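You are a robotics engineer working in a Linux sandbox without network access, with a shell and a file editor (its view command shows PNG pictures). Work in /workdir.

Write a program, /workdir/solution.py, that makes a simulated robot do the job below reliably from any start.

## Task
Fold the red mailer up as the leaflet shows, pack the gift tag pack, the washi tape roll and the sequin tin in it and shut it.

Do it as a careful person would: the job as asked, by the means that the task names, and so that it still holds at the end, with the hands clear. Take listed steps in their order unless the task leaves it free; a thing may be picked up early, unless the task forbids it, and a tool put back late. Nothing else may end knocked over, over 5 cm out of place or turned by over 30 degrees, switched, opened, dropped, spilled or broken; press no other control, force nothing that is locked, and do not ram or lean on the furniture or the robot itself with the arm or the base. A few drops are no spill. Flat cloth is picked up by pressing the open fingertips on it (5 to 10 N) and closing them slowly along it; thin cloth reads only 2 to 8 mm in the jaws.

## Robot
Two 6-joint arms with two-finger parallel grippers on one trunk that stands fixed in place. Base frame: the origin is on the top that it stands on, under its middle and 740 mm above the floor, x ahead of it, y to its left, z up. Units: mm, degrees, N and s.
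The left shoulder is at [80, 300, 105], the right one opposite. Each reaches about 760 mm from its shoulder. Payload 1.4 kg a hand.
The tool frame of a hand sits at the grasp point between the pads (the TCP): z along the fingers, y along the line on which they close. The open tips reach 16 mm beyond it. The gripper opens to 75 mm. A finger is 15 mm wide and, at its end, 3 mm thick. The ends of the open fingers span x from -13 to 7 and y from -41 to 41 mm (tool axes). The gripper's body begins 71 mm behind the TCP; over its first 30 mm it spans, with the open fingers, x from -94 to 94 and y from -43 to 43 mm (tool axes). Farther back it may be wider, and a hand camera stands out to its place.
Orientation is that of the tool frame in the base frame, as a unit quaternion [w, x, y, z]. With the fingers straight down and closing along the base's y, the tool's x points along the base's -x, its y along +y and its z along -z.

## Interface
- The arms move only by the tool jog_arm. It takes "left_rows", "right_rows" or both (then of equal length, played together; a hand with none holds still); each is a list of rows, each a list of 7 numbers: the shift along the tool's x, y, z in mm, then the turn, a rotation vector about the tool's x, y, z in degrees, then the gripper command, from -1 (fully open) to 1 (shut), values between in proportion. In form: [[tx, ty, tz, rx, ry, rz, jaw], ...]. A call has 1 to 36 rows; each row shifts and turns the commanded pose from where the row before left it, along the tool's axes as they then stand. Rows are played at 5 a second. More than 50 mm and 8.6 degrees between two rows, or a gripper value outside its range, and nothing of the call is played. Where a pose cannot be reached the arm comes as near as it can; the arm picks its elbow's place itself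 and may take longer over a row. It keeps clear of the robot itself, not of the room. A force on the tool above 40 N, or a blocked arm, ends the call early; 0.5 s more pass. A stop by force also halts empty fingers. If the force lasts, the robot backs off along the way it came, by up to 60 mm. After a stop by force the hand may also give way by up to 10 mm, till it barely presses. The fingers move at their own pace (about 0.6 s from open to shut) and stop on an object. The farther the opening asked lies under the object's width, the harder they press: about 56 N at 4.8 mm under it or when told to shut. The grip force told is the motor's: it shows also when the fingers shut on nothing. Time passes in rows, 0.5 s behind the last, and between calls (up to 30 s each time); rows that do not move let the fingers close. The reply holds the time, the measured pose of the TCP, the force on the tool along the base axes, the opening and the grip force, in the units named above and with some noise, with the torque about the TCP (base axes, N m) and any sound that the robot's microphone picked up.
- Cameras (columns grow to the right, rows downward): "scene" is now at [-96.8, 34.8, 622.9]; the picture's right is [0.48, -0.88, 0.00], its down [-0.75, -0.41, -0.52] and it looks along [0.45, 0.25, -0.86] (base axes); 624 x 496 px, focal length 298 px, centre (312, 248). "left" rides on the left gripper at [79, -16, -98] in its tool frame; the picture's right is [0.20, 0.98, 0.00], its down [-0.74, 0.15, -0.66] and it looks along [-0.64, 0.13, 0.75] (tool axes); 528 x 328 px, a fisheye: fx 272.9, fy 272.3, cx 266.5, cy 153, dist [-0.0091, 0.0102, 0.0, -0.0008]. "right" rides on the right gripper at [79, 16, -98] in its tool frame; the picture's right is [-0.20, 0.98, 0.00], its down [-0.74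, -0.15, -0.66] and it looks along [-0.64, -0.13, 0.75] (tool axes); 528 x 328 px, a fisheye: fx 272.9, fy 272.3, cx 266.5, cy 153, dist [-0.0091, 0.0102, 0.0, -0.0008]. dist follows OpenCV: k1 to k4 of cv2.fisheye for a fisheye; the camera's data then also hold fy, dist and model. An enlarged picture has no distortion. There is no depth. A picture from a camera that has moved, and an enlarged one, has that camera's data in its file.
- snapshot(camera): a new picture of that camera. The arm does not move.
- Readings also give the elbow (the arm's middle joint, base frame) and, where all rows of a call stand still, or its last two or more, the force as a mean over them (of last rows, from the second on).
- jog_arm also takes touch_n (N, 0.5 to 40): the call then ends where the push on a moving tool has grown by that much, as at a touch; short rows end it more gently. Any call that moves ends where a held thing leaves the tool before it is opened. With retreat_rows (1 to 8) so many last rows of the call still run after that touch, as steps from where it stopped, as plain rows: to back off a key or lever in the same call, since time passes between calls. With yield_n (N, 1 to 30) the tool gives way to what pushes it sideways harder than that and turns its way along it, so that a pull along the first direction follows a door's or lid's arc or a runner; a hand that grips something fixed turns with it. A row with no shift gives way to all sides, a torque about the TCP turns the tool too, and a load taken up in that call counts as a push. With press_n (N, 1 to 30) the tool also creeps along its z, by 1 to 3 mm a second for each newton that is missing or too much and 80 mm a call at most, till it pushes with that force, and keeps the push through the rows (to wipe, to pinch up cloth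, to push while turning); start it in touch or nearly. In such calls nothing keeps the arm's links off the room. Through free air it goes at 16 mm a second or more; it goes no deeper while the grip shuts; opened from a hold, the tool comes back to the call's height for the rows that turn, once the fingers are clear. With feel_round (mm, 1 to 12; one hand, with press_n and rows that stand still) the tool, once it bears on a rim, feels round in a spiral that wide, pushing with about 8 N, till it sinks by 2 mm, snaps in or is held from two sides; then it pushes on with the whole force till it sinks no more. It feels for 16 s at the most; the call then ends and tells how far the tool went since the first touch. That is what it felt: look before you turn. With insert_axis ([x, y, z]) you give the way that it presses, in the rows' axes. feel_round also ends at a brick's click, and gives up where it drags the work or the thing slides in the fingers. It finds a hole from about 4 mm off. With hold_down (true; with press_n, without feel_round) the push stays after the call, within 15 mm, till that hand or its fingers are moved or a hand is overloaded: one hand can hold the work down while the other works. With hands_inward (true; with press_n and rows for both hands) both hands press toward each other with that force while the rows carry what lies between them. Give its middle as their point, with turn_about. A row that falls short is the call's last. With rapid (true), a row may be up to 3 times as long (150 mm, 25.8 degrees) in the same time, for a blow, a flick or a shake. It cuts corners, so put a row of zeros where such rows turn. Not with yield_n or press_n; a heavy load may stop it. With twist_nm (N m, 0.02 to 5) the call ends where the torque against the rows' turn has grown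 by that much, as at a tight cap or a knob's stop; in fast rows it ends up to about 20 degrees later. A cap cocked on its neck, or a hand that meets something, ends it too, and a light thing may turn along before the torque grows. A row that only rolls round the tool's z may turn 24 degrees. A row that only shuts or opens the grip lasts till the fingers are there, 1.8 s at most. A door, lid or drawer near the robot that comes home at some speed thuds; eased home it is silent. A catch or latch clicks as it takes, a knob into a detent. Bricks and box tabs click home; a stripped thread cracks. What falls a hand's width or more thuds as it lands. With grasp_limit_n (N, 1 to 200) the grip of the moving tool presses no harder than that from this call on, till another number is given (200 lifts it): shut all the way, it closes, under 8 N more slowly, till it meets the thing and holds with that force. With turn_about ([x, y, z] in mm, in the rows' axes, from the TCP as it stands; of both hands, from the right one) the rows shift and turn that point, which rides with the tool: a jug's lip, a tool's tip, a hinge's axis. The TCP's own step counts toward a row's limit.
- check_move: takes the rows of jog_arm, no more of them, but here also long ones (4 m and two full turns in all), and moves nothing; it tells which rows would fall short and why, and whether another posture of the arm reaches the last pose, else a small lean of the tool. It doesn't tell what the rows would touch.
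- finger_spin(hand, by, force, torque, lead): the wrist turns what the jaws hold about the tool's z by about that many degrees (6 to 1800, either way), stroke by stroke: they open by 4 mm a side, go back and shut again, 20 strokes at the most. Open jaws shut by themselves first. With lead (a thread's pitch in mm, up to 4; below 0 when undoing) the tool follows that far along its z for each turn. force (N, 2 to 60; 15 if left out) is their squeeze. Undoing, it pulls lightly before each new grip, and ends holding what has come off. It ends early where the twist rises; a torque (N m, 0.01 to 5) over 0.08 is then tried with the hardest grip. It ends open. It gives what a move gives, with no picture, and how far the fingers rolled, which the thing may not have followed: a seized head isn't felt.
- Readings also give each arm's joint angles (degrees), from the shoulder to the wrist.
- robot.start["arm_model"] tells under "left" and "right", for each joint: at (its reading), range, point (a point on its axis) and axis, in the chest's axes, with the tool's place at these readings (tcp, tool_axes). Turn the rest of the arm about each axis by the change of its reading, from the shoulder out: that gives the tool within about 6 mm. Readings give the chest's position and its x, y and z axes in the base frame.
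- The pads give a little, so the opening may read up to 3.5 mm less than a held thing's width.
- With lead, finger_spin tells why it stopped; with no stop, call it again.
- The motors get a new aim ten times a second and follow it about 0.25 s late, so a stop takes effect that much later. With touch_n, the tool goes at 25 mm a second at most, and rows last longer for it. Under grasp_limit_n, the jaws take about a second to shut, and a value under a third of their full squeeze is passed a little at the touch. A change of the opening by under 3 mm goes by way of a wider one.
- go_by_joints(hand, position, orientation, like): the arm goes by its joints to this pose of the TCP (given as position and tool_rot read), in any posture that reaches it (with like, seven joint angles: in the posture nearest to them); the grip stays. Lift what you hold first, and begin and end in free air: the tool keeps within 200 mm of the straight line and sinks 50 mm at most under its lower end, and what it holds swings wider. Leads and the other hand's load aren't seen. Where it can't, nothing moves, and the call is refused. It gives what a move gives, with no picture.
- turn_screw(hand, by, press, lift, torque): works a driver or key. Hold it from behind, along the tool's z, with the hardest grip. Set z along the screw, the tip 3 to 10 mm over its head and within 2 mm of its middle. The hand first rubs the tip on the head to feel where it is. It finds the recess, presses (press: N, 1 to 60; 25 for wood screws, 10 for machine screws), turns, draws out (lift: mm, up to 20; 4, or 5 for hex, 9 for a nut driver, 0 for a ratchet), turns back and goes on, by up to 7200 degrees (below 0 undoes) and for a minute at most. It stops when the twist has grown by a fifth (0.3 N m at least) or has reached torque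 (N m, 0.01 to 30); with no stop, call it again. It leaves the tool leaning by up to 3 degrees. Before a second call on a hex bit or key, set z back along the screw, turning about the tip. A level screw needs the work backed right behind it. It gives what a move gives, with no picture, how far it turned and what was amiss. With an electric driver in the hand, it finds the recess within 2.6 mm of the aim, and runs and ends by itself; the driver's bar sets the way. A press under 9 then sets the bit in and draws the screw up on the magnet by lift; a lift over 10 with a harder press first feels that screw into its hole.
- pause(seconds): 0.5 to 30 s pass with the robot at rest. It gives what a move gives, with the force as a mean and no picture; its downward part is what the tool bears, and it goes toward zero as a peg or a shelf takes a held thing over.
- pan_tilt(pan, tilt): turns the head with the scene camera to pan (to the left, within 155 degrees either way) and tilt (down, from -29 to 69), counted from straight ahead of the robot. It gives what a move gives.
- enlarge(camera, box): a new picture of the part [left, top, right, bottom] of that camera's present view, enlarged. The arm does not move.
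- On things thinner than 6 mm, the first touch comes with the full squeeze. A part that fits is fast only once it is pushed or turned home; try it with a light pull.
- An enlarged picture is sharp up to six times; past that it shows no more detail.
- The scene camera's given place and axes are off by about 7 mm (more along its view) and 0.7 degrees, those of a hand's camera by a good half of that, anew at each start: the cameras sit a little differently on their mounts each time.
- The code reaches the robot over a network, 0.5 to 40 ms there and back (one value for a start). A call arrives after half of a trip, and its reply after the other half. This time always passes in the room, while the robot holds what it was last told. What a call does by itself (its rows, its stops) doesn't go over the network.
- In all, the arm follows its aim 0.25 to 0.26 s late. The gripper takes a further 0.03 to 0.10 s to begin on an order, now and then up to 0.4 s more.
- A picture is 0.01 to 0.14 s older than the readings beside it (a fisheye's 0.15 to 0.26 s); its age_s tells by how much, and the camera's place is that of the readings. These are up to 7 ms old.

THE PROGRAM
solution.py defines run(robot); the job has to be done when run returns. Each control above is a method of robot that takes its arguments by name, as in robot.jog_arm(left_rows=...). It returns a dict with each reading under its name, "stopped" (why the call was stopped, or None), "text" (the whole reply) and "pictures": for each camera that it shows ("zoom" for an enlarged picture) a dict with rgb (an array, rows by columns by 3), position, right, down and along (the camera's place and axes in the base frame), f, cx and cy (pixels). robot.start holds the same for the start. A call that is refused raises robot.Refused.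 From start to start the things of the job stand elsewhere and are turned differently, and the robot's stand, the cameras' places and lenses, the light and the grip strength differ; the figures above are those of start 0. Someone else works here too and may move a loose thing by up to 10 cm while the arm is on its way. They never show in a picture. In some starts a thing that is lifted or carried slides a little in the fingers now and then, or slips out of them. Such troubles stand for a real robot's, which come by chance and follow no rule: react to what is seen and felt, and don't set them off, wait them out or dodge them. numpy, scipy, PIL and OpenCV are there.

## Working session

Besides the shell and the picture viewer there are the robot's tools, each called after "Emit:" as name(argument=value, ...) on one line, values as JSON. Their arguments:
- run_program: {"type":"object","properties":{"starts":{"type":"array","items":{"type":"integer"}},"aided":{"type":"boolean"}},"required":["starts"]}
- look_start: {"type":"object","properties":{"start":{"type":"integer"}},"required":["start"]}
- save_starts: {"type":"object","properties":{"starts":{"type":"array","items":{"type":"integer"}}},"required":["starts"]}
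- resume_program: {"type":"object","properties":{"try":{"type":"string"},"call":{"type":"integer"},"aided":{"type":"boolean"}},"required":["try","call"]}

Start 0 reads:
clock: 0.0
left_position: [396.8, 295.1, 112.9]
left_tool_rot: [-0.009, -0.001, 1.0, -0.003]
left_ft_force: [-0.6, -0.3, 0.1]
left_wrist_torque: [0.04, 0.01, 0.0]
left_width: 75.0
left_finger_force: 0.1
left_joint angles: [0.6, 25.3, 0.0, 76.4, 79.3, 89.6, 0.7]
left_elbow: [193.0, 298.9, 344.1]
right_position: [397.0, -295.1, 119.4]
right_tool_rot: [-0.016, 0.003, 1.0, 0.004]
right_ft_force: [0.2, 0.0, 0.1]
right_wrist_torque: [-0.02, -0.01, 0.02]
right_width: 75.0
right_finger_force: 0.0
right_joint angles: [0.5, 26.3, 0.0, 73.8, 81.8, 89.5, 0.8]
right_elbow: [196.9, -298.9, 342.0]
chest position: [0.0, 0.1, 105.1]
chest axes: [[1.0, 0.0, 0.0], [0.0, 1.0, 0.0], [0.0, 0.0, 1.0]]
head pan, tilt: [28.8, 58.8]
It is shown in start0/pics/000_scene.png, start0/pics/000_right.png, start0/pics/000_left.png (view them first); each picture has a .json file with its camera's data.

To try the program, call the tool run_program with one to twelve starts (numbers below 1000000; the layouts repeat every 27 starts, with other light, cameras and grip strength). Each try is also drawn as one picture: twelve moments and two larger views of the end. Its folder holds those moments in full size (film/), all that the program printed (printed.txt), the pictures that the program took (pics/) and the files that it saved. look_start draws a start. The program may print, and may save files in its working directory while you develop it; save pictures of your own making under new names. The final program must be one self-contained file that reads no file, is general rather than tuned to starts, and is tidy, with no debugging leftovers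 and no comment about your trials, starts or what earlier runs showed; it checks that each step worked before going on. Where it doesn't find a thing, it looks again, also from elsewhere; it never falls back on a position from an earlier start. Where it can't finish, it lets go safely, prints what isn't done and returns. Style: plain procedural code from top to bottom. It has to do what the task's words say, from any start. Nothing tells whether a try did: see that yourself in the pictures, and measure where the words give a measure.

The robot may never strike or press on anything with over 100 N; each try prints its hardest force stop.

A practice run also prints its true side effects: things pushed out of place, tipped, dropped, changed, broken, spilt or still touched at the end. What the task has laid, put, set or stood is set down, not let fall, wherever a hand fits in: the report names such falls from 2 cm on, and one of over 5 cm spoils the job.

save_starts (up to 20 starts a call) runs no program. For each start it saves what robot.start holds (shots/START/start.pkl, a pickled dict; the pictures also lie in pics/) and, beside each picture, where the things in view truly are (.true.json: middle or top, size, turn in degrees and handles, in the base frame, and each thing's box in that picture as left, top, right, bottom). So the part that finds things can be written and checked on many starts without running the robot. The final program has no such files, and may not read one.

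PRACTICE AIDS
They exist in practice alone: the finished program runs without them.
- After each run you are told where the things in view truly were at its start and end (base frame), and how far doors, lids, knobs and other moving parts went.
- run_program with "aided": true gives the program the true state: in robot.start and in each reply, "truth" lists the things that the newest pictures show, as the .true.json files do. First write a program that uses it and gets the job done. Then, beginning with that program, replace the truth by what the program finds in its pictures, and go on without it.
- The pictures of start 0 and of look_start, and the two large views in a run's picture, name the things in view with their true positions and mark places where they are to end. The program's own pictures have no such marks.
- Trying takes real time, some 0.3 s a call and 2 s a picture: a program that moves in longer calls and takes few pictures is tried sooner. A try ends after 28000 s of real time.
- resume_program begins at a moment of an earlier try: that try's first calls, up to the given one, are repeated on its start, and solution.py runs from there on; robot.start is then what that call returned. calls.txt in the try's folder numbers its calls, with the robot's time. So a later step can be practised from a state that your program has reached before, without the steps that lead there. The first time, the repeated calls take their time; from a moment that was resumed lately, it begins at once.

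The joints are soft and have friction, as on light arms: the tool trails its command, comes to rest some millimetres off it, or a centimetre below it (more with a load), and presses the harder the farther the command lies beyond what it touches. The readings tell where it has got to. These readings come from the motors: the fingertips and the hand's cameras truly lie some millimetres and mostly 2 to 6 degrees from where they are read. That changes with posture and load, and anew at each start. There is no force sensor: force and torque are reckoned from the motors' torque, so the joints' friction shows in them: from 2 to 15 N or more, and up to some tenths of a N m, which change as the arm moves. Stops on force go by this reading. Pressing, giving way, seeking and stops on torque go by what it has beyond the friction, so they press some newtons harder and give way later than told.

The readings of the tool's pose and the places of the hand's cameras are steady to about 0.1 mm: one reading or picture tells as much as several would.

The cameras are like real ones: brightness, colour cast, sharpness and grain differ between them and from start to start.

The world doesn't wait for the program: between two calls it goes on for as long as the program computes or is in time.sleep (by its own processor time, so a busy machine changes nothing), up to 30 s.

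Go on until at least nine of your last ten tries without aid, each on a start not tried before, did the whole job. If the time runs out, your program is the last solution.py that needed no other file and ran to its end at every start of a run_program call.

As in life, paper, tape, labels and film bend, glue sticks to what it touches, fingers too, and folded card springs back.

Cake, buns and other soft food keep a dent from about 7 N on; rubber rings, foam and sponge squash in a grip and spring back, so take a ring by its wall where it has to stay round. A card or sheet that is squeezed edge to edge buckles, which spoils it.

```bash
cd /workdir; ls -laR . | head -50; cat start0/pics/*.json; nproc; free -g; python3 -V
```

```text
.:
total 16
drwxr-xr-x  4 agent agent 4096 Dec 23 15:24 .
drwxr-xr-x 22 root  root  4096 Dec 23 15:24 ..
drwxr-xr-x  2 agent agent 4096 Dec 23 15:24 pics
drwxr-xr-x  3 agent agent 4096 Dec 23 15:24 start0

./pics:
total 8
drwxr-xr-x 2 agent agent 4096 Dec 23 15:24 .
drwxr-xr-x 4 agent agent 4096 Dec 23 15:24 ..

./start0:
total 12
drwxr-xr-x 3 agent agent 4096 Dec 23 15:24 .
drwxr-xr-x 4 agent agent 4096 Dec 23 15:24 ..
drwxr-xr-x 2 agent agent 4096 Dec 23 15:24 pics

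./start0/pics:
total 1000
drwxr-xr-x 2 agent agent   4096 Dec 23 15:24 .
drwxr-xr-x 3 agent agent   4096 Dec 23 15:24 ..
-rw-r--r-- 1 agent agent    268 Jan  1  1970 000_left.json
-rw-r--r-- 1 agent agent 272495 Jan  1  1970 000_left.png
-rw-r--r-- 1 agent agent    270 Jan  1  1970 000_right.json
-rw-r--r-- 1 agent agent 207895 Jan  1  1970 000_right.png
-rw-r--r-- 1 agent agent    194 Jan  1  1970 000_scene.json
-rw-r--r-- 1 agent agent 517086 Jan  1  1970 000_scene.png
{"position": [320.2, 278.7, 212.9], "right": [-0.2075, 0.9782, -0.0034], "down": [0.7496, 0.1612, 0.642], "along": [0.6287, 0.1307, -0.7666], "f": 272.9, "cx": 266.5, "cy": 153.0, "fy": 272.3, "dist": [-0.0091, 0.0102, 0.0, -0.0008], "model": "fisheye", "age_s": 0.16}{"position": [320.9, -278.3, 219.2], "right": [0.2057, 0.9786, 0.0014], "down": [0.7588, -0.1605, 0.6313], "along": [0.618, -0.1288, -0.7756], "f": 272.9, "cx": 266.5, "cy": 153.0, "fy": 272.3, "dist": [-0.0091, 0.0102, 0.0, -0.0008], "model": "fisheye", "age_s": 0.202}{"position": [-96.8, 34.8, 622.9], "right": [0.4819, -0.8762, 0.0], "down": [-0.7498, -0.4124, -0.5175], "along": [0.4534, 0.2494, -0.8557], "f": 298.3, "cx": 312.0, "cy": 248.0, "age_s": 0.021}2
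               total        used        free      shared  buff/cache   available
Mem:               3           0           3           0           0           3
Swap:              0           0           0
Python 3.13.15
```

View /workdir/start0/pics/000_scene.png

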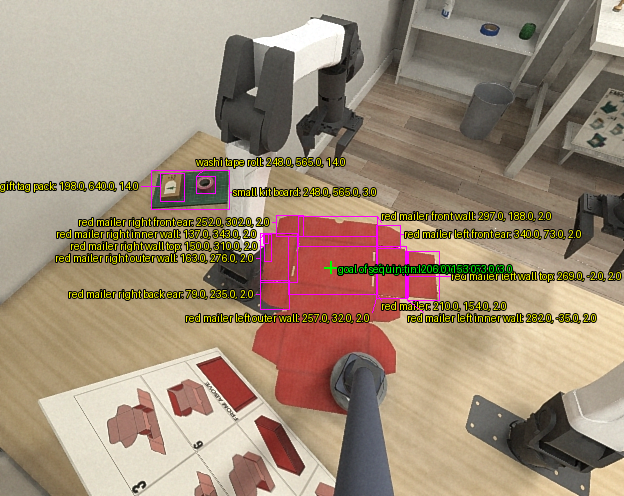

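View /workdir/start0/pics/000_right.png

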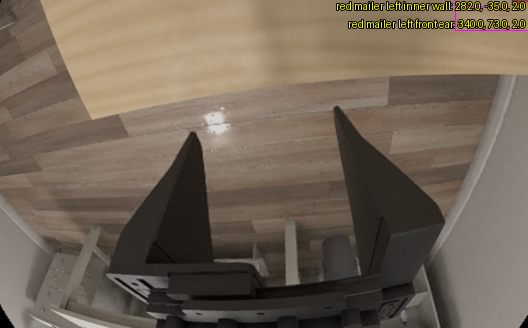

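View /workdir/start0/pics/000_left.png

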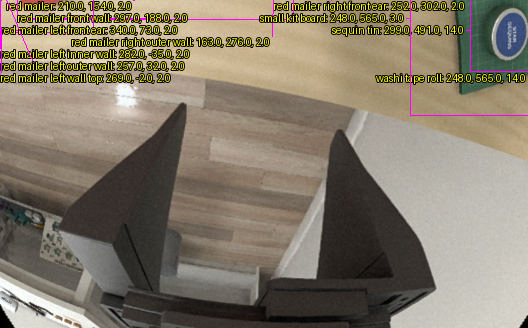

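Emit:
save_starts(starts=[0,1,2,3,4,5,6,7,8,9,10,11,12,13,14,15,16,17,18,19])

```text
shots/0: start.pkl, pics/000_scene.true.json, pics/000_right.true.json, pics/000_left.true.json
shots/1: start.pkl, pics/000_scene.true.json, pics/000_right.true.json, pics/000_left.true.json
shots/2: start.pkl, pics/000_scene.true.json, pics/000_right.true.json, pics/000_left.true.json
shots/3: start.pkl, pics/000_scene.true.json, pics/000_right.true.json, pics/000_left.true.json
shots/4: start.pkl, pics/000_scene.true.json, pics/000_right.true.json, pics/000_left.true.json
shots/5: start.pkl, pics/000_scene.true.json, pics/000_right.true.json, pics/000_left.true.json
shots/6: start.pkl, pics/000_scene.true.json, pics/000_right.true.json, pics/000_left.true.json
shots/7: start.pkl, pics/000_scene.true.json, pics/000_right.true.json, pics/000_left.true.json
shots/8: start.pkl, pics/000_scene.true.json, pics/000_right.true.json, pics/000_left.true.json
shots/9: start.pkl, pics/000_scene.true.json, pics/000_right.true.json, pics/000_left.true.json
shots/10: start.pkl, pics/000_scene.true.json, pics/000_right.true.json, pics/000_left.true.json
shots/11: start.pkl, pics/000_scene.true.json, pics/000_right.true.json, pics/000_left.true.json
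shots/12: start.pkl, pics/000_scene.true.json, pics/000_right.true.json, pics/000_left.true.json
shots/13: start.pkl, pics/000_scene.true.json, pics/000_right.true.json, pics/000_left.true.json
shots/14: start.pkl, pics/000_scene.true.json, pics/000_right.true.json, pics/000_left.true.json
shots/15: start.pkl, pics/000_scene.true.json, pics/000_right.true.json, pics/000_left.true.json
shots/16: start.pkl, pics/000_scene.true.json, pics/000_right.true.json, pics/000_left.true.json
shots/17: start.pkl, pics/000_scene.true.json, pics/000_right.true.json, pics/000_left.true.json
shots/18: start.pkl, pics/000_scene.true.json, pics/000_right.true.json, pics/000_left.true.json
shots/19: start.pkl, pics/000_scene.true.json, pics/000_right.true.json, pics/000_left.true.json
```

Emit:
look_start(start=1)

```text
clock: 0.0
left_position: [396.3, 295.2, 129.6]
left_tool_rot: [-0.01, -0.002, 1.0, -0.004]
left_ft_force: [0.0, -0.7, -0.2]
left_wrist_torque: [0.02, 0.02, 0.01]
left_width: 74.9
left_finger_force: 0.0
left_joint angles: [0.5, 25.6, 0.0, 72.2, 83.3, 89.5, 0.7]
left_elbow: [194.0, 299.0, 342.9]
right_position: [396.8, -295.8, 126.6]
right_tool_rot: [-0.014, 0.002, 1.0, 0.003]
right_ft_force: [1.0, 0.3, 0.2]
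right_wrist_torque: [0.0, 0.0, 0.02]
right_width: 74.9
right_finger_force: 0.1
right_joint angles: [0.5, 26.1, 0.0, 72.3, 83.2, 89.7, 0.7]
right_elbow: [196.1, -299.1, 342.0]
chest position: [-0.1, 0.0, 105.0]
chest axes: [[1.0, 0.0, 0.0], [0.0, 1.0, 0.0], [0.0, 0.0, 1.0]]
head pan, tilt: [44.4, 64.2]
pictures: runs/002_start1/pics/000_scene.png, runs/002_start1/pics/000_right.png, runs/002_start1/pics/000_left.png
```

Emit:
save_starts(starts=[20,21,22,23,24,25,26,27,28,29,30])

```text
shots/20: start.pkl, pics/000_scene.true.json, pics/000_right.true.json, pics/000_left.true.json
shots/21: start.pkl, pics/000_scene.true.json, pics/000_right.true.json, pics/000_left.true.json
shots/22: start.pkl, pics/000_scene.true.json, pics/000_right.true.json, pics/000_left.true.json
shots/23: start.pkl, pics/000_scene.true.json, pics/000_right.true.json, pics/000_left.true.json
shots/24: start.pkl, pics/000_scene.true.json, pics/000_right.true.json, pics/000_left.true.json
shots/25: start.pkl, pics/000_scene.true.json, pics/000_right.true.json, pics/000_left.true.json
shots/26: start.pkl, pics/000_scene.true.json, pics/000_right.true.json, pics/000_left.true.json
shots/27: start.pkl, pics/000_scene.true.json, pics/000_right.true.json, pics/000_left.true.json
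shots/28: start.pkl, pics/000_scene.true.json, pics/000_right.true.json, pics/000_left.true.json
shots/29: start.pkl, pics/000_scene.true.json, pics/000_right.true.json, pics/000_left.true.json
shots/30: start.pkl, pics/000_scene.true.json, pics/000_right.true.json, pics/000_left.true.json
```

```bash
cd /workdir; cat shots/0/pics/000_scene.true.json; echo; python3 -c "
import pickle
d=pickle.load(open('shots/0/start.pkl','rb'))
for k,v in d.items():
    if k=='pictures':
        for c,p in v.items(): print(c,{a:(b if a!='rgb' else b.shape) for a,b in p.items()})
    else: print(k,':',v)
"
```

```text
{"time_s": 0.0, "things": [{"name": "red mailer", "centre": [210.0, 154.0, 2.0], "size": [196.0, 123.0, 3.0], "yaw": 111.0, "tilt": 0, "foot_top_z": [0.0, 3.0], "box": [288, 236, 377, 294]}, {"name": "gift tag pack", "centre": [198.0, 640.0, 14.0], "size": [80.0, 50.0, 16.0], "yaw": 37.0, "tilt": 0, "foot_top_z": [6.0, 22.0], "box": [160, 173, 184, 201]}, {"name": "red mailer inside", "top": [206.0, 153.0, 3.0], "size": [152.0, 96.0], "yaw": 111.0}, {"name": "washi tape roll", "centre": [248.0, 565.0, 14.0], "size": [46.0, 45.0, 16.0], "yaw": 34.0, "tilt": 0, "foot_top_z": [6.0, 22.0], "box": [196, 176, 215, 193]}, {"name": "sequin tin", "centre": [299.0, 491.0, 14.0], "size": [50.0, 50.0, 16.0], "yaw": 34.0, "tilt": 0, "foot_top_z": [6.0, 22.0]}, {"name": "red mailer right front ear", "centre": [252.0, 302.0, 2.0], "handles": [[241.0, 321.0, 2.0]], "moves": "turns", "axis": [0.93, 0.36, 0.0], "pivot": [264.0, 277.0, 2.0], "now": -0.0, "shut_open": [90.0, 0.0], "box": [276, 215, 303, 236]}, {"name": "red mailer front wall", "centre": [297.0, 188.0, 2.0], "moves": "turns", "axis": [0.36, -0.93, 0.0], "pivot": [267.0, 176.0, 2.0], "now": 0.0, "shut_open": [90.0, 0.0], "box":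 [298, 216, 377, 246]}, {"name": "red mailer left front ear", "centre": [340.0, 73.0, 2.0], "handles": [[344.0, 51.0, 2.0]], "moves": "turns", "axis": [-0.93, -0.36, 0.0], "pivot": [332.0, 100.0, 2.0], "now": -0.0, "shut_open": [90.0, 0.0], "box": [376, 225, 400, 248]}, {"name": "red mailer right outer wall", "centre": [163.0, 276.0, 2.0], "moves": "turns", "axis": [0.93, 0.36, 0.0], "pivot": [174.0, 246.0, 2.0], "now": 0.0, "shut_open": [90.0, 0.0], "box": [260, 233, 297, 282]}, {"name": "red mailer right wall top", "centre": [150.0, 310.0, 2.0], "moves": "turns", "axis": [0.93, 0.36, 0.0], "pivot": [151.0, 307.0, 2.0], "now": 0.0, "shut_open": [90.0, 0.0], "box": [264, 234, 271, 261]}, {"name": "red mailer right inner wall", "centre": [137.0, 343.0, 2.0], "handles": [[128.0, 365.0, 2.0]], "moves": "turns", "axis": [0.93, 0.36, 0.0], "pivot": [149.0, 313.0, 2.0], "now": 0.0, "shut_open": [90.0, 0.0], "box": [263, 233, 268, 243]}, {"name": "red mailer left inner wall", "centre": [282.0, -35.0, 2.0], "handles": [[291.0, -57.0, 2.0]], "moves": "turns", "axis": [-0.93, -0.36, 0.0], "pivot": [271.0, -5.0, 2.0], "now": 0.0, "shut_open": [90.0, 0.0], "box": [407, 251, 439, 300]}, {"name": "red mailer left outer wall", "centre": [257.0, 32.0, 2.0], "moves": "turns", "axis": [-0.93, -0.36, 0.0], "pivot": [245.0, 62.0, 2.0], "now": 0.0, "shut_open": [90.0, 0.0], "box": [376, 246, 406, 298]}, {"name": "small kit board", "centre": [248.0, 565.0, 3.0], "size": [120.0, 280.0, 6.0], "yaw": 34.0, "tilt": 0, "foot_top_z": [0.0, 6.0], "box": [151, 170, 229, 209]}, {"name": "red mailer left wall top", "centre": [269.0, -2.0, 2.0], "moves": "turns", "axis": [-0.93, -0.36, 0.0], "pivot": [268.0, 2.0, 2.0], "now": 0.0, "shut_open": [90.0, 0.0], "box": [405, 251, 408, 297]}, {"name": "red mailer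 right back ear", "centre": [79.0, 235.0, 2.0], "handles": [[75.0, 257.0, 2.0]], "moves": "turns", "axis": [0.93, 0.36, 0.0], "pivot": [87.0, 209.0, 2.0], "now": 0.0, "shut_open": [90.0, 0.0], "box": [260, 280, 289, 309]}]}
stopped : None
text : clock: 0.0
left_position: [396.8, 295.1, 112.9]
left_tool_rot: [-0.009, -0.001, 1.0, -0.003]
left_ft_force: [-0.6, -0.3, 0.1]
left_wrist_torque: [0.04, 0.01, 0.0]
left_width: 75.0
left_finger_force: 0.1
left_joint angles: [0.6, 25.3, 0.0, 76.4, 79.3, 89.6, 0.7]
left_elbow: [193.0, 298.9, 344.1]
right_position: [397.0, -295.1, 119.4]
right_tool_rot: [-0.016, 0.003, 1.0, 0.004]
right_ft_force: [0.2, 0.0, 0.1]
right_wrist_torque: [-0.02, -0.01, 0.02]
right_width: 75.0
right_finger_force: 0.0
right_joint angles: [0.5, 26.3, 0.0, 73.8, 81.8, 89.5, 0.8]
right_elbow: [196.9, -298.9, 342.0]
chest position: [0.0, 0.1, 105.1]
chest axes: [[1.0, 0.0, 0.0], [0.0, 1.0, 0.0], [0.0, 0.0, 1.0]]
head pan, tilt: [28.8, 58.8]
clock : 0.0
left_position : [396.8, 295.1, 112.9]
left_tool_rot : [-0.009, -0.001, 1.0, -0.003]
left_ft_force : [-0.6, -0.3, 0.1]
left_wrist_torque : [0.04, 0.01, 0.0]
left_width : 75.0
left_finger_force : 0.1
left_joint angles : [0.6, 25.3, 0.0, 76.4, 79.3, 89.6, 0.7]
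left_elbow : [193.0, 298.9, 344.1]
right_position : [397.0, -295.1, 119.4]
right_tool_rot : [-0.016, 0.003, 1.0, 0.004]
right_ft_force : [0.2, 0.0, 0.1]
right_wrist_torque : [-0.02, -0.01, 0.02]
right_width : 75.0
right_finger_force : 0.0
right_joint angles : [0.5, 26.3, 0.0, 73.8, 81.8, 89.5, 0.8]
right_elbow : [196.9, -298.9, 342.0]
chest position : [0.0, 0.1, 105.1]
chest axes : [[1.0, 0.0, 0.0], [0.0, 1.0, 0.0], [0.0, 0.0, 1.0]]
head pan, tilt : [28.8, 58.8]
scene {'position': array([-96.8,  34.8, 622.9]), 'right': array([ 0.4819, -0.8762,  0.    ]), 'down': array([-0.7498, -0.4124, -0.5175]), 'along': array([ 0.4534,  0.2494, -0.8557]), 'f': 298.3, 'cx': 312.0, 'cy': 248.0, 'age_s': 0.021, 'rgb': (496, 624, 3)}
right {'position': array([ 320.9, -278.3,  219.2]), 'right': array([0.2057, 0.9786, 0.0014]), 'down': array([ 0.7588, -0.1605,  0.6313]), 'along': array([ 0.618 , -0.1288, -0.7756]), 'f': 272.9, 'cx': 266.5, 'cy': 153.0, 'fy': 272.3, 'dist': array([-0.0091,  0.0102,  0.    , -0.0008]), 'model': 'fisheye', 'age_s': 0.202, 'rgb': (328, 528, 3)}
left {'position': array([320.2, 278.7, 212.9]), 'right': array([-0.2075,  0.9782, -0.0034]), 'down': array([0.7496, 0.1612, 0.642 ]), 'along': array([ 0.6287,  0.1307, -0.7666]), 'f': 272.9, 'cx': 266.5, 'cy': 153.0, 'fy': 272.3, 'dist': array([-0.0091,  0.0102,  0.    , -0.0008]), 'model': 'fisheye', 'age_s': 0.16, 'rgb': (328, 528, 3)}
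arm_model : {'left': {'at': [0.57, 25.34, 0.0, 76.43, 79.27, 89.6, 0.7], 'range': [[-148.0, 173.0], [-88.0, 118.0], [0.0, 0.0], [2.0, 175.0], [-88.0, 88.0], [2.0, 178.0], [-118.0, 118.0]], 'point': [[60.0, 300.0, -40.9], [80.0, 299.8, 0.0], [80.0, 299.8, 0.0], [193.0, 298.6, 238.6], [445.1, 296.1, 247.4], [483.2, 295.8, 172.7], [443.1, 295.9, 138.1]], 'axis': [[0.0, 0.0, -1.0], [0.01, 1.0, 0.0], [0.0, 0.0, 0.0], [0.01, 1.0, 0.0], [0.01, 1.0, 0.0], [0.9998, -0.01, -0.0182], [0.0183, 0.0069, 0.9998]], 'slides': [False, False, False, False, False, False, False], 'tcp': [396.7, 294.9, 7.9], 'tool_axes': [[-0.9998, -0.0022, 0.0183], [-0.0024, 1.0, -0.0068], [-0.0183, -0.0069, -0.9998]]}, 'right': {'at': [0.47, 26.29, 0.0, 73.75, 81.81, 89.48, 0.76], 'range': [[-148.0, 173.0], [-88.0, 118.0], [0.0, 0.0], [2.0, 175.0], [-88.0, 88.0], [2.0, 178.0], [-118.0, 118.0]], 'point': [[60.0, -300.0, -40.9], [80.0, -299.8, 0.0], [80.0, -299.8, 0.0], [196.9, -298.8, 236.7], [448.6, -296.8, 253.1], [485.7, -296.5, 177.9], [445.1, -296.5, 143.9]], 'axis': [[0.0, 0.0, 1.0], [-0.0083, 1.0, 0.0], [0.0, 0.0, 0.0], [-0.0083, 1.0, 0.0], [-0.0083, 1.0, 0.0], [-0.9994, -0.0082, 0.0323], [-0.0324, 0.0088, -0.9994]], 'slides': [False, False, False, False, False, False, False], 'tcp': [396.9, -295.1, 14.4], 'tool_axes': [[-0.9995, 0.005, 0.0325], [0.0052, 1.0, 0.0086], [-0.0324, 0.0088, -0.9994]]}}
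```

View /workdir/runs/002_start1/pics/000_scene.png

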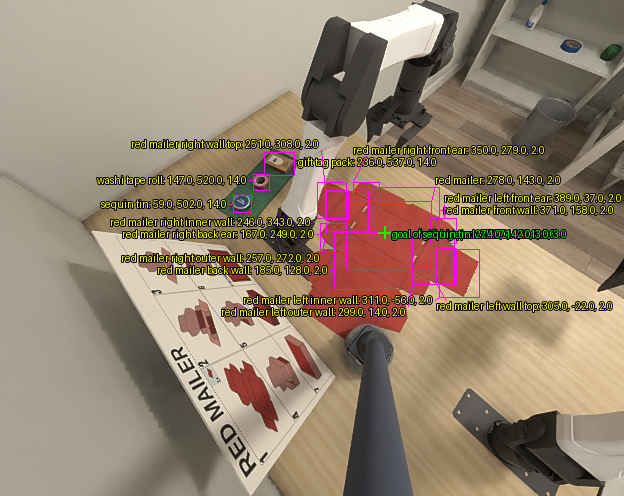

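```bash
cd /workdir; mkdir -p my; cat > my/mont.py <<'E'
import pickle,sys,numpy as np,cv2,json
from PIL import Image
for part,rng in enumerate([range(0,9),range(9,18),range(18,27)]):
    ims=[]
    for s in rng:
        d=pickle.load(open(f'shots/{s}/start.pkl','rb'))
        im=d['pictures']['scene']['rgb'].copy()
        cv2.putText(im,str(s),(10,30),0,1,(255,0,0),2)
        ims.append(im)
    M=np.vstack([np.hstack(ims[i*3:i*3+3]) for i in range(3)])
    Image.fromarray(M).save(f'my/m{part}.png')
for s in range(31):
    T={}
    for c in ['scene','left','right']:
        for t in json.load(open(f'shots/{s}/pics/000_{c}.true.json'))['things']: T[t['name']]=t
    d=pickle.load(open(f'shots/{s}/start.pkl','rb'))
    o=f"{s} pt{d['head pan, tilt']} "
    for n in ['red mailer','gift tag pack','washi tape roll','sequin tin','small kit board']:
        if n in T: o+=f"| {n[:5]} {[int(x) for x in T[n]['centre'][:2]]} {[int(x) for x in T[n]['size']]} {int(T[n]['yaw'])} "
    print(o, [n for n in T if not n.startswith('red mailer') and n not in ['gift tag pack','washi tape roll','sequin tin','small kit board']])
E
python3 my/mont.py
```

```text
0 pt[28.8, 58.8] | red m [210, 154] [196, 123, 3] 111 | gift  [198, 640] [80, 50, 16] 37 | washi [248, 565] [46, 45, 16] 34 | sequi [299, 491] [50, 50, 16] 34 | small [248, 565] [120, 280, 6] 34  []
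1 pt[44.4, 64.2] | red m [278, 143] [196, 123, 3] 99 | gift  [236, 537] [80, 50, 16] -76 | washi [147, 520] [46, 45, 16] -79 | sequi [59, 502] [50, 50, 16] -79  []
2 pt[31.0, 60.3] | red m [231, 154] [196, 123, 3] 89 | gift  [265, 661] [80, 50, 16] -44 | washi [199, 600] [46, 45, 16] -47 | sequi [133, 538] [50, 50, 16] -47  []
3 pt[36.6, 63.0] | red m [182, 140] [196, 123, 3] 92 | gift  [15, 564] [80, 50, 16] 92 | washi [105, 562] [46, 45, 16] 89 | sequi [195, 560] [50, 50, 16] 89  []
4 pt[40.4, 55.7] | red m [290, 143] [196, 123, 3] 64 | gift  [172, 461] [80, 50, 16] -135 | washi [112, 528] [46, 45, 16] -138 | sequi [52, 595] [50, 50, 16] -138  []
5 pt[41.9, 56.7] | red m [252, 156] [196, 123, 3] 66 | gift  [185, 480] [80, 50, 16] -161 | washi [161, 567] [46, 45, 16] -164 | sequi [137, 654] [50, 50, 16] -164  []
6 pt[52.7, 61.6] | red m [210, 149] [196, 123, 3] 104 | gift  [-16, 666] [80, 50, 16] 34 | washi [30, 589] [46, 45, 16] 31 | sequi [76, 512] [50, 50, 16] 31  []
7 pt[-0.8, 64.3] | red m [127, 131] [196, 123, 3] -86 | gift  [245, -294] [80, 50, 16] 92 | washi [335, -295] [46, 45, 16] 89 | sequi [425, -296] [50, 50, 16] 89 | small [335, -295] [120, 280, 6] 89  ['mailer leaflet']
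8 pt[-4.9, 62.2] | red m [148, 90] [196, 123, 3] -77 | gift  [390, -248] [80, 50, 16] -66 | washi [306, -280] [46, 45, 16] -69 | sequi [222, -312] [50, 50, 16] -69 | small [306, -280] [120, 280, 6] -69  ['mailer leaflet']
9 pt[43.4, 55.9] | red m [240, 153] [196, 123, 3] 60 | gift  [138, 610] [80, 50, 16] -33 | washi [85, 537] [46, 45, 16] -36 | sequi [32, 464] [50, 50, 16] -36  []
10 pt[41.5, 58.4] | red m [248, 168] [196, 123, 3] 57 | gift  [176, 598] [80, 50, 16] 60 | washi [252, 550] [46, 45, 16] 57 | sequi [328, 501] [50, 50, 16] 57 | small [252, 550] [120, 280, 6] 57  []
11 pt[54.6, 60.8] | red m [241, 203] [196, 123, 3] 123 | gift  [106, 645] [80, 50, 16] -24 | washi [65, 565] [46, 45, 16] -27 | sequi [24, 485] [50, 50, 16] -27  []
12 pt[-41.8, 55.5] | red m [140, -163] [196, 123, 3] -30 | gift  [418, -184] [80, 50, 16] 35 | washi [465, -260] [46, 45, 16] 32 | sequi [513, -337] [50, 50, 16] 32 | small [465, -260] [120, 280, 6] 32  ['mailer leaflet']
13 pt[31.0, 64.2] | red m [238, 126] [196, 123, 3] 123 | gift  [3, 486] [80, 50, 16] 107 | washi [91, 508] [46, 45, 16] 104 | sequi [178, 530] [50, 50, 16] 104  []
14 pt[27.8, 54.6] | red m [245, 110] [196, 123, 3] 120 | gift  [182, 619] [80, 50, 16] 5 | washi [186, 529] [46, 45, 16] 2 | sequi [189, 439] [50, 50, 16] 2 | small [186, 529] [120, 280, 6] 2  []
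15 pt[25.1, 59.2] | red m [305, 146] [196, 123, 3] 103 | gift  [156, 425] [80, 50, 16] 172 | washi [174, 513] [46, 45, 16] 169 | sequi [191, 602] [50, 50, 16] 169  []
16 pt[45.0, 54.6] | red m [312, 201] [196, 123, 3] 103 | gift  [-1, 624] [80, 50, 16] 86 | washi [88, 612] [46, 45, 16] 83 | sequi [178, 601] [50, 50, 16] 83  []
17 pt[46.6, 59.4] | red m [291, 175] [196, 123, 3] 115 | gift  [59, 684] [80, 50, 16] 35 | washi [106, 608] [46, 45, 16] 32 | sequi [154, 532] [50, 50, 16] 32  []
18 pt[28.9, 52.9] | red m [223, 161] [196, 123, 3] 72 | gift  [165, 505] [80, 50, 16] 151 | washi [213, 582] [46, 45, 16] 148 | sequi [260, 658] [50, 50, 16] 148 | small [213, 582] [120, 280, 6] 148  []
19 pt[42.5, 50.9] | red m [276, 162] [196, 123, 3] 63 | gift  [25, 689] [80, 50, 16] 39 | washi [78, 616] [46, 45, 16] 36 | sequi [130, 543] [50, 50, 16] 36  []
20 pt[48.4, 62.7] | red m [348, 259] [196, 123, 3] 93 | gift  [171, 591] [80, 50, 16] -84 | washi [81, 587] [46, 45, 16] -87 | sequi [-9, 582] [50, 50, 16] -87  []
21 pt[34.3, 51.3] | red m [237, 156] [196, 123, 3] 100 | gift  [182, 481] [80, 50, 16] 160 | washi [217, 564] [46, 45, 16] 157 | sequi [252, 647] [50, 50, 16] 157  []
22 pt[36.9, 55.2] | red m [305, 182] [196, 123, 3] 116 | gift  [425, 554] [80, 50, 16] -115 | washi [345, 596] [46, 45, 16] -118 | sequi [265, 638] [50, 50, 16] -118 | small [345, 596] [120, 280, 6] -118  ['mailer leaflet']
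23 pt[30.3, 59.9] | red m [293, 93] [196, 123, 3] 53 | gift  [212, 393] [80, 50, 16] 168 | washi [235, 480] [46, 45, 16] 165 | sequi [258, 567] [50, 50, 16] 165 | small [235, 480] [120, 280, 6] 165  []
24 pt[51.3, 64.5] | red m [267, 164] [196, 123, 3] 66 | gift  [141, 684] [80, 50, 16] -7 | washi [125, 596] [46, 45, 16] -10 | sequi [109, 507] [50, 50, 16] -10  []
25 pt[52.8, 57.0] | red m [260, 184] [196, 123, 3] 114 | gift  [113, 477] [80, 50, 16] 167 | washi [137, 564] [46, 45, 16] 164 | sequi [162, 651] [50, 50, 16] 164  []
26 pt[49.3, 59.1] | red m [212, 82] [196, 123, 3] 102 | gift  [173, 612] [80, 50, 16] -42 | washi [109, 549] [46, 45, 16] -45 | sequi [45, 486] [50, 50, 16] -45  []
27 pt[30.4, 59.5] | red m [210, 154] [196, 123, 3] 111 | gift  [198, 640] [80, 50, 16] 37 | washi [248, 565] [46, 45, 16] 34 | sequi [299, 491] [50, 50, 16] 34 | small [248, 565] [120, 280, 6] 34  []
28 pt[36.5, 61.9] | red m [278, 143] [196, 123, 3] 99 | gift  [236, 537] [80, 50, 16] -76 | washi [147, 520] [46, 45, 16] -79 | sequi [59, 502] [50, 50, 16] -79  []
29 pt[48.0, 51.0] | red m [231, 154] [196, 123, 3] 89 | gift  [265, 661] [80, 50, 16] -44 | washi [199, 600] [46, 45, 16] -47 | sequi [133, 538] [50, 50, 16] -47  []
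30 pt[42.1, 53.8] | red m [182, 140] [196, 123, 3] 92 | gift  [15, 564] [80, 50, 16] 92 | washi [105, 562] [46, 45, 16] 89 | sequi [195, 560] [50, 50, 16] 89  []
```

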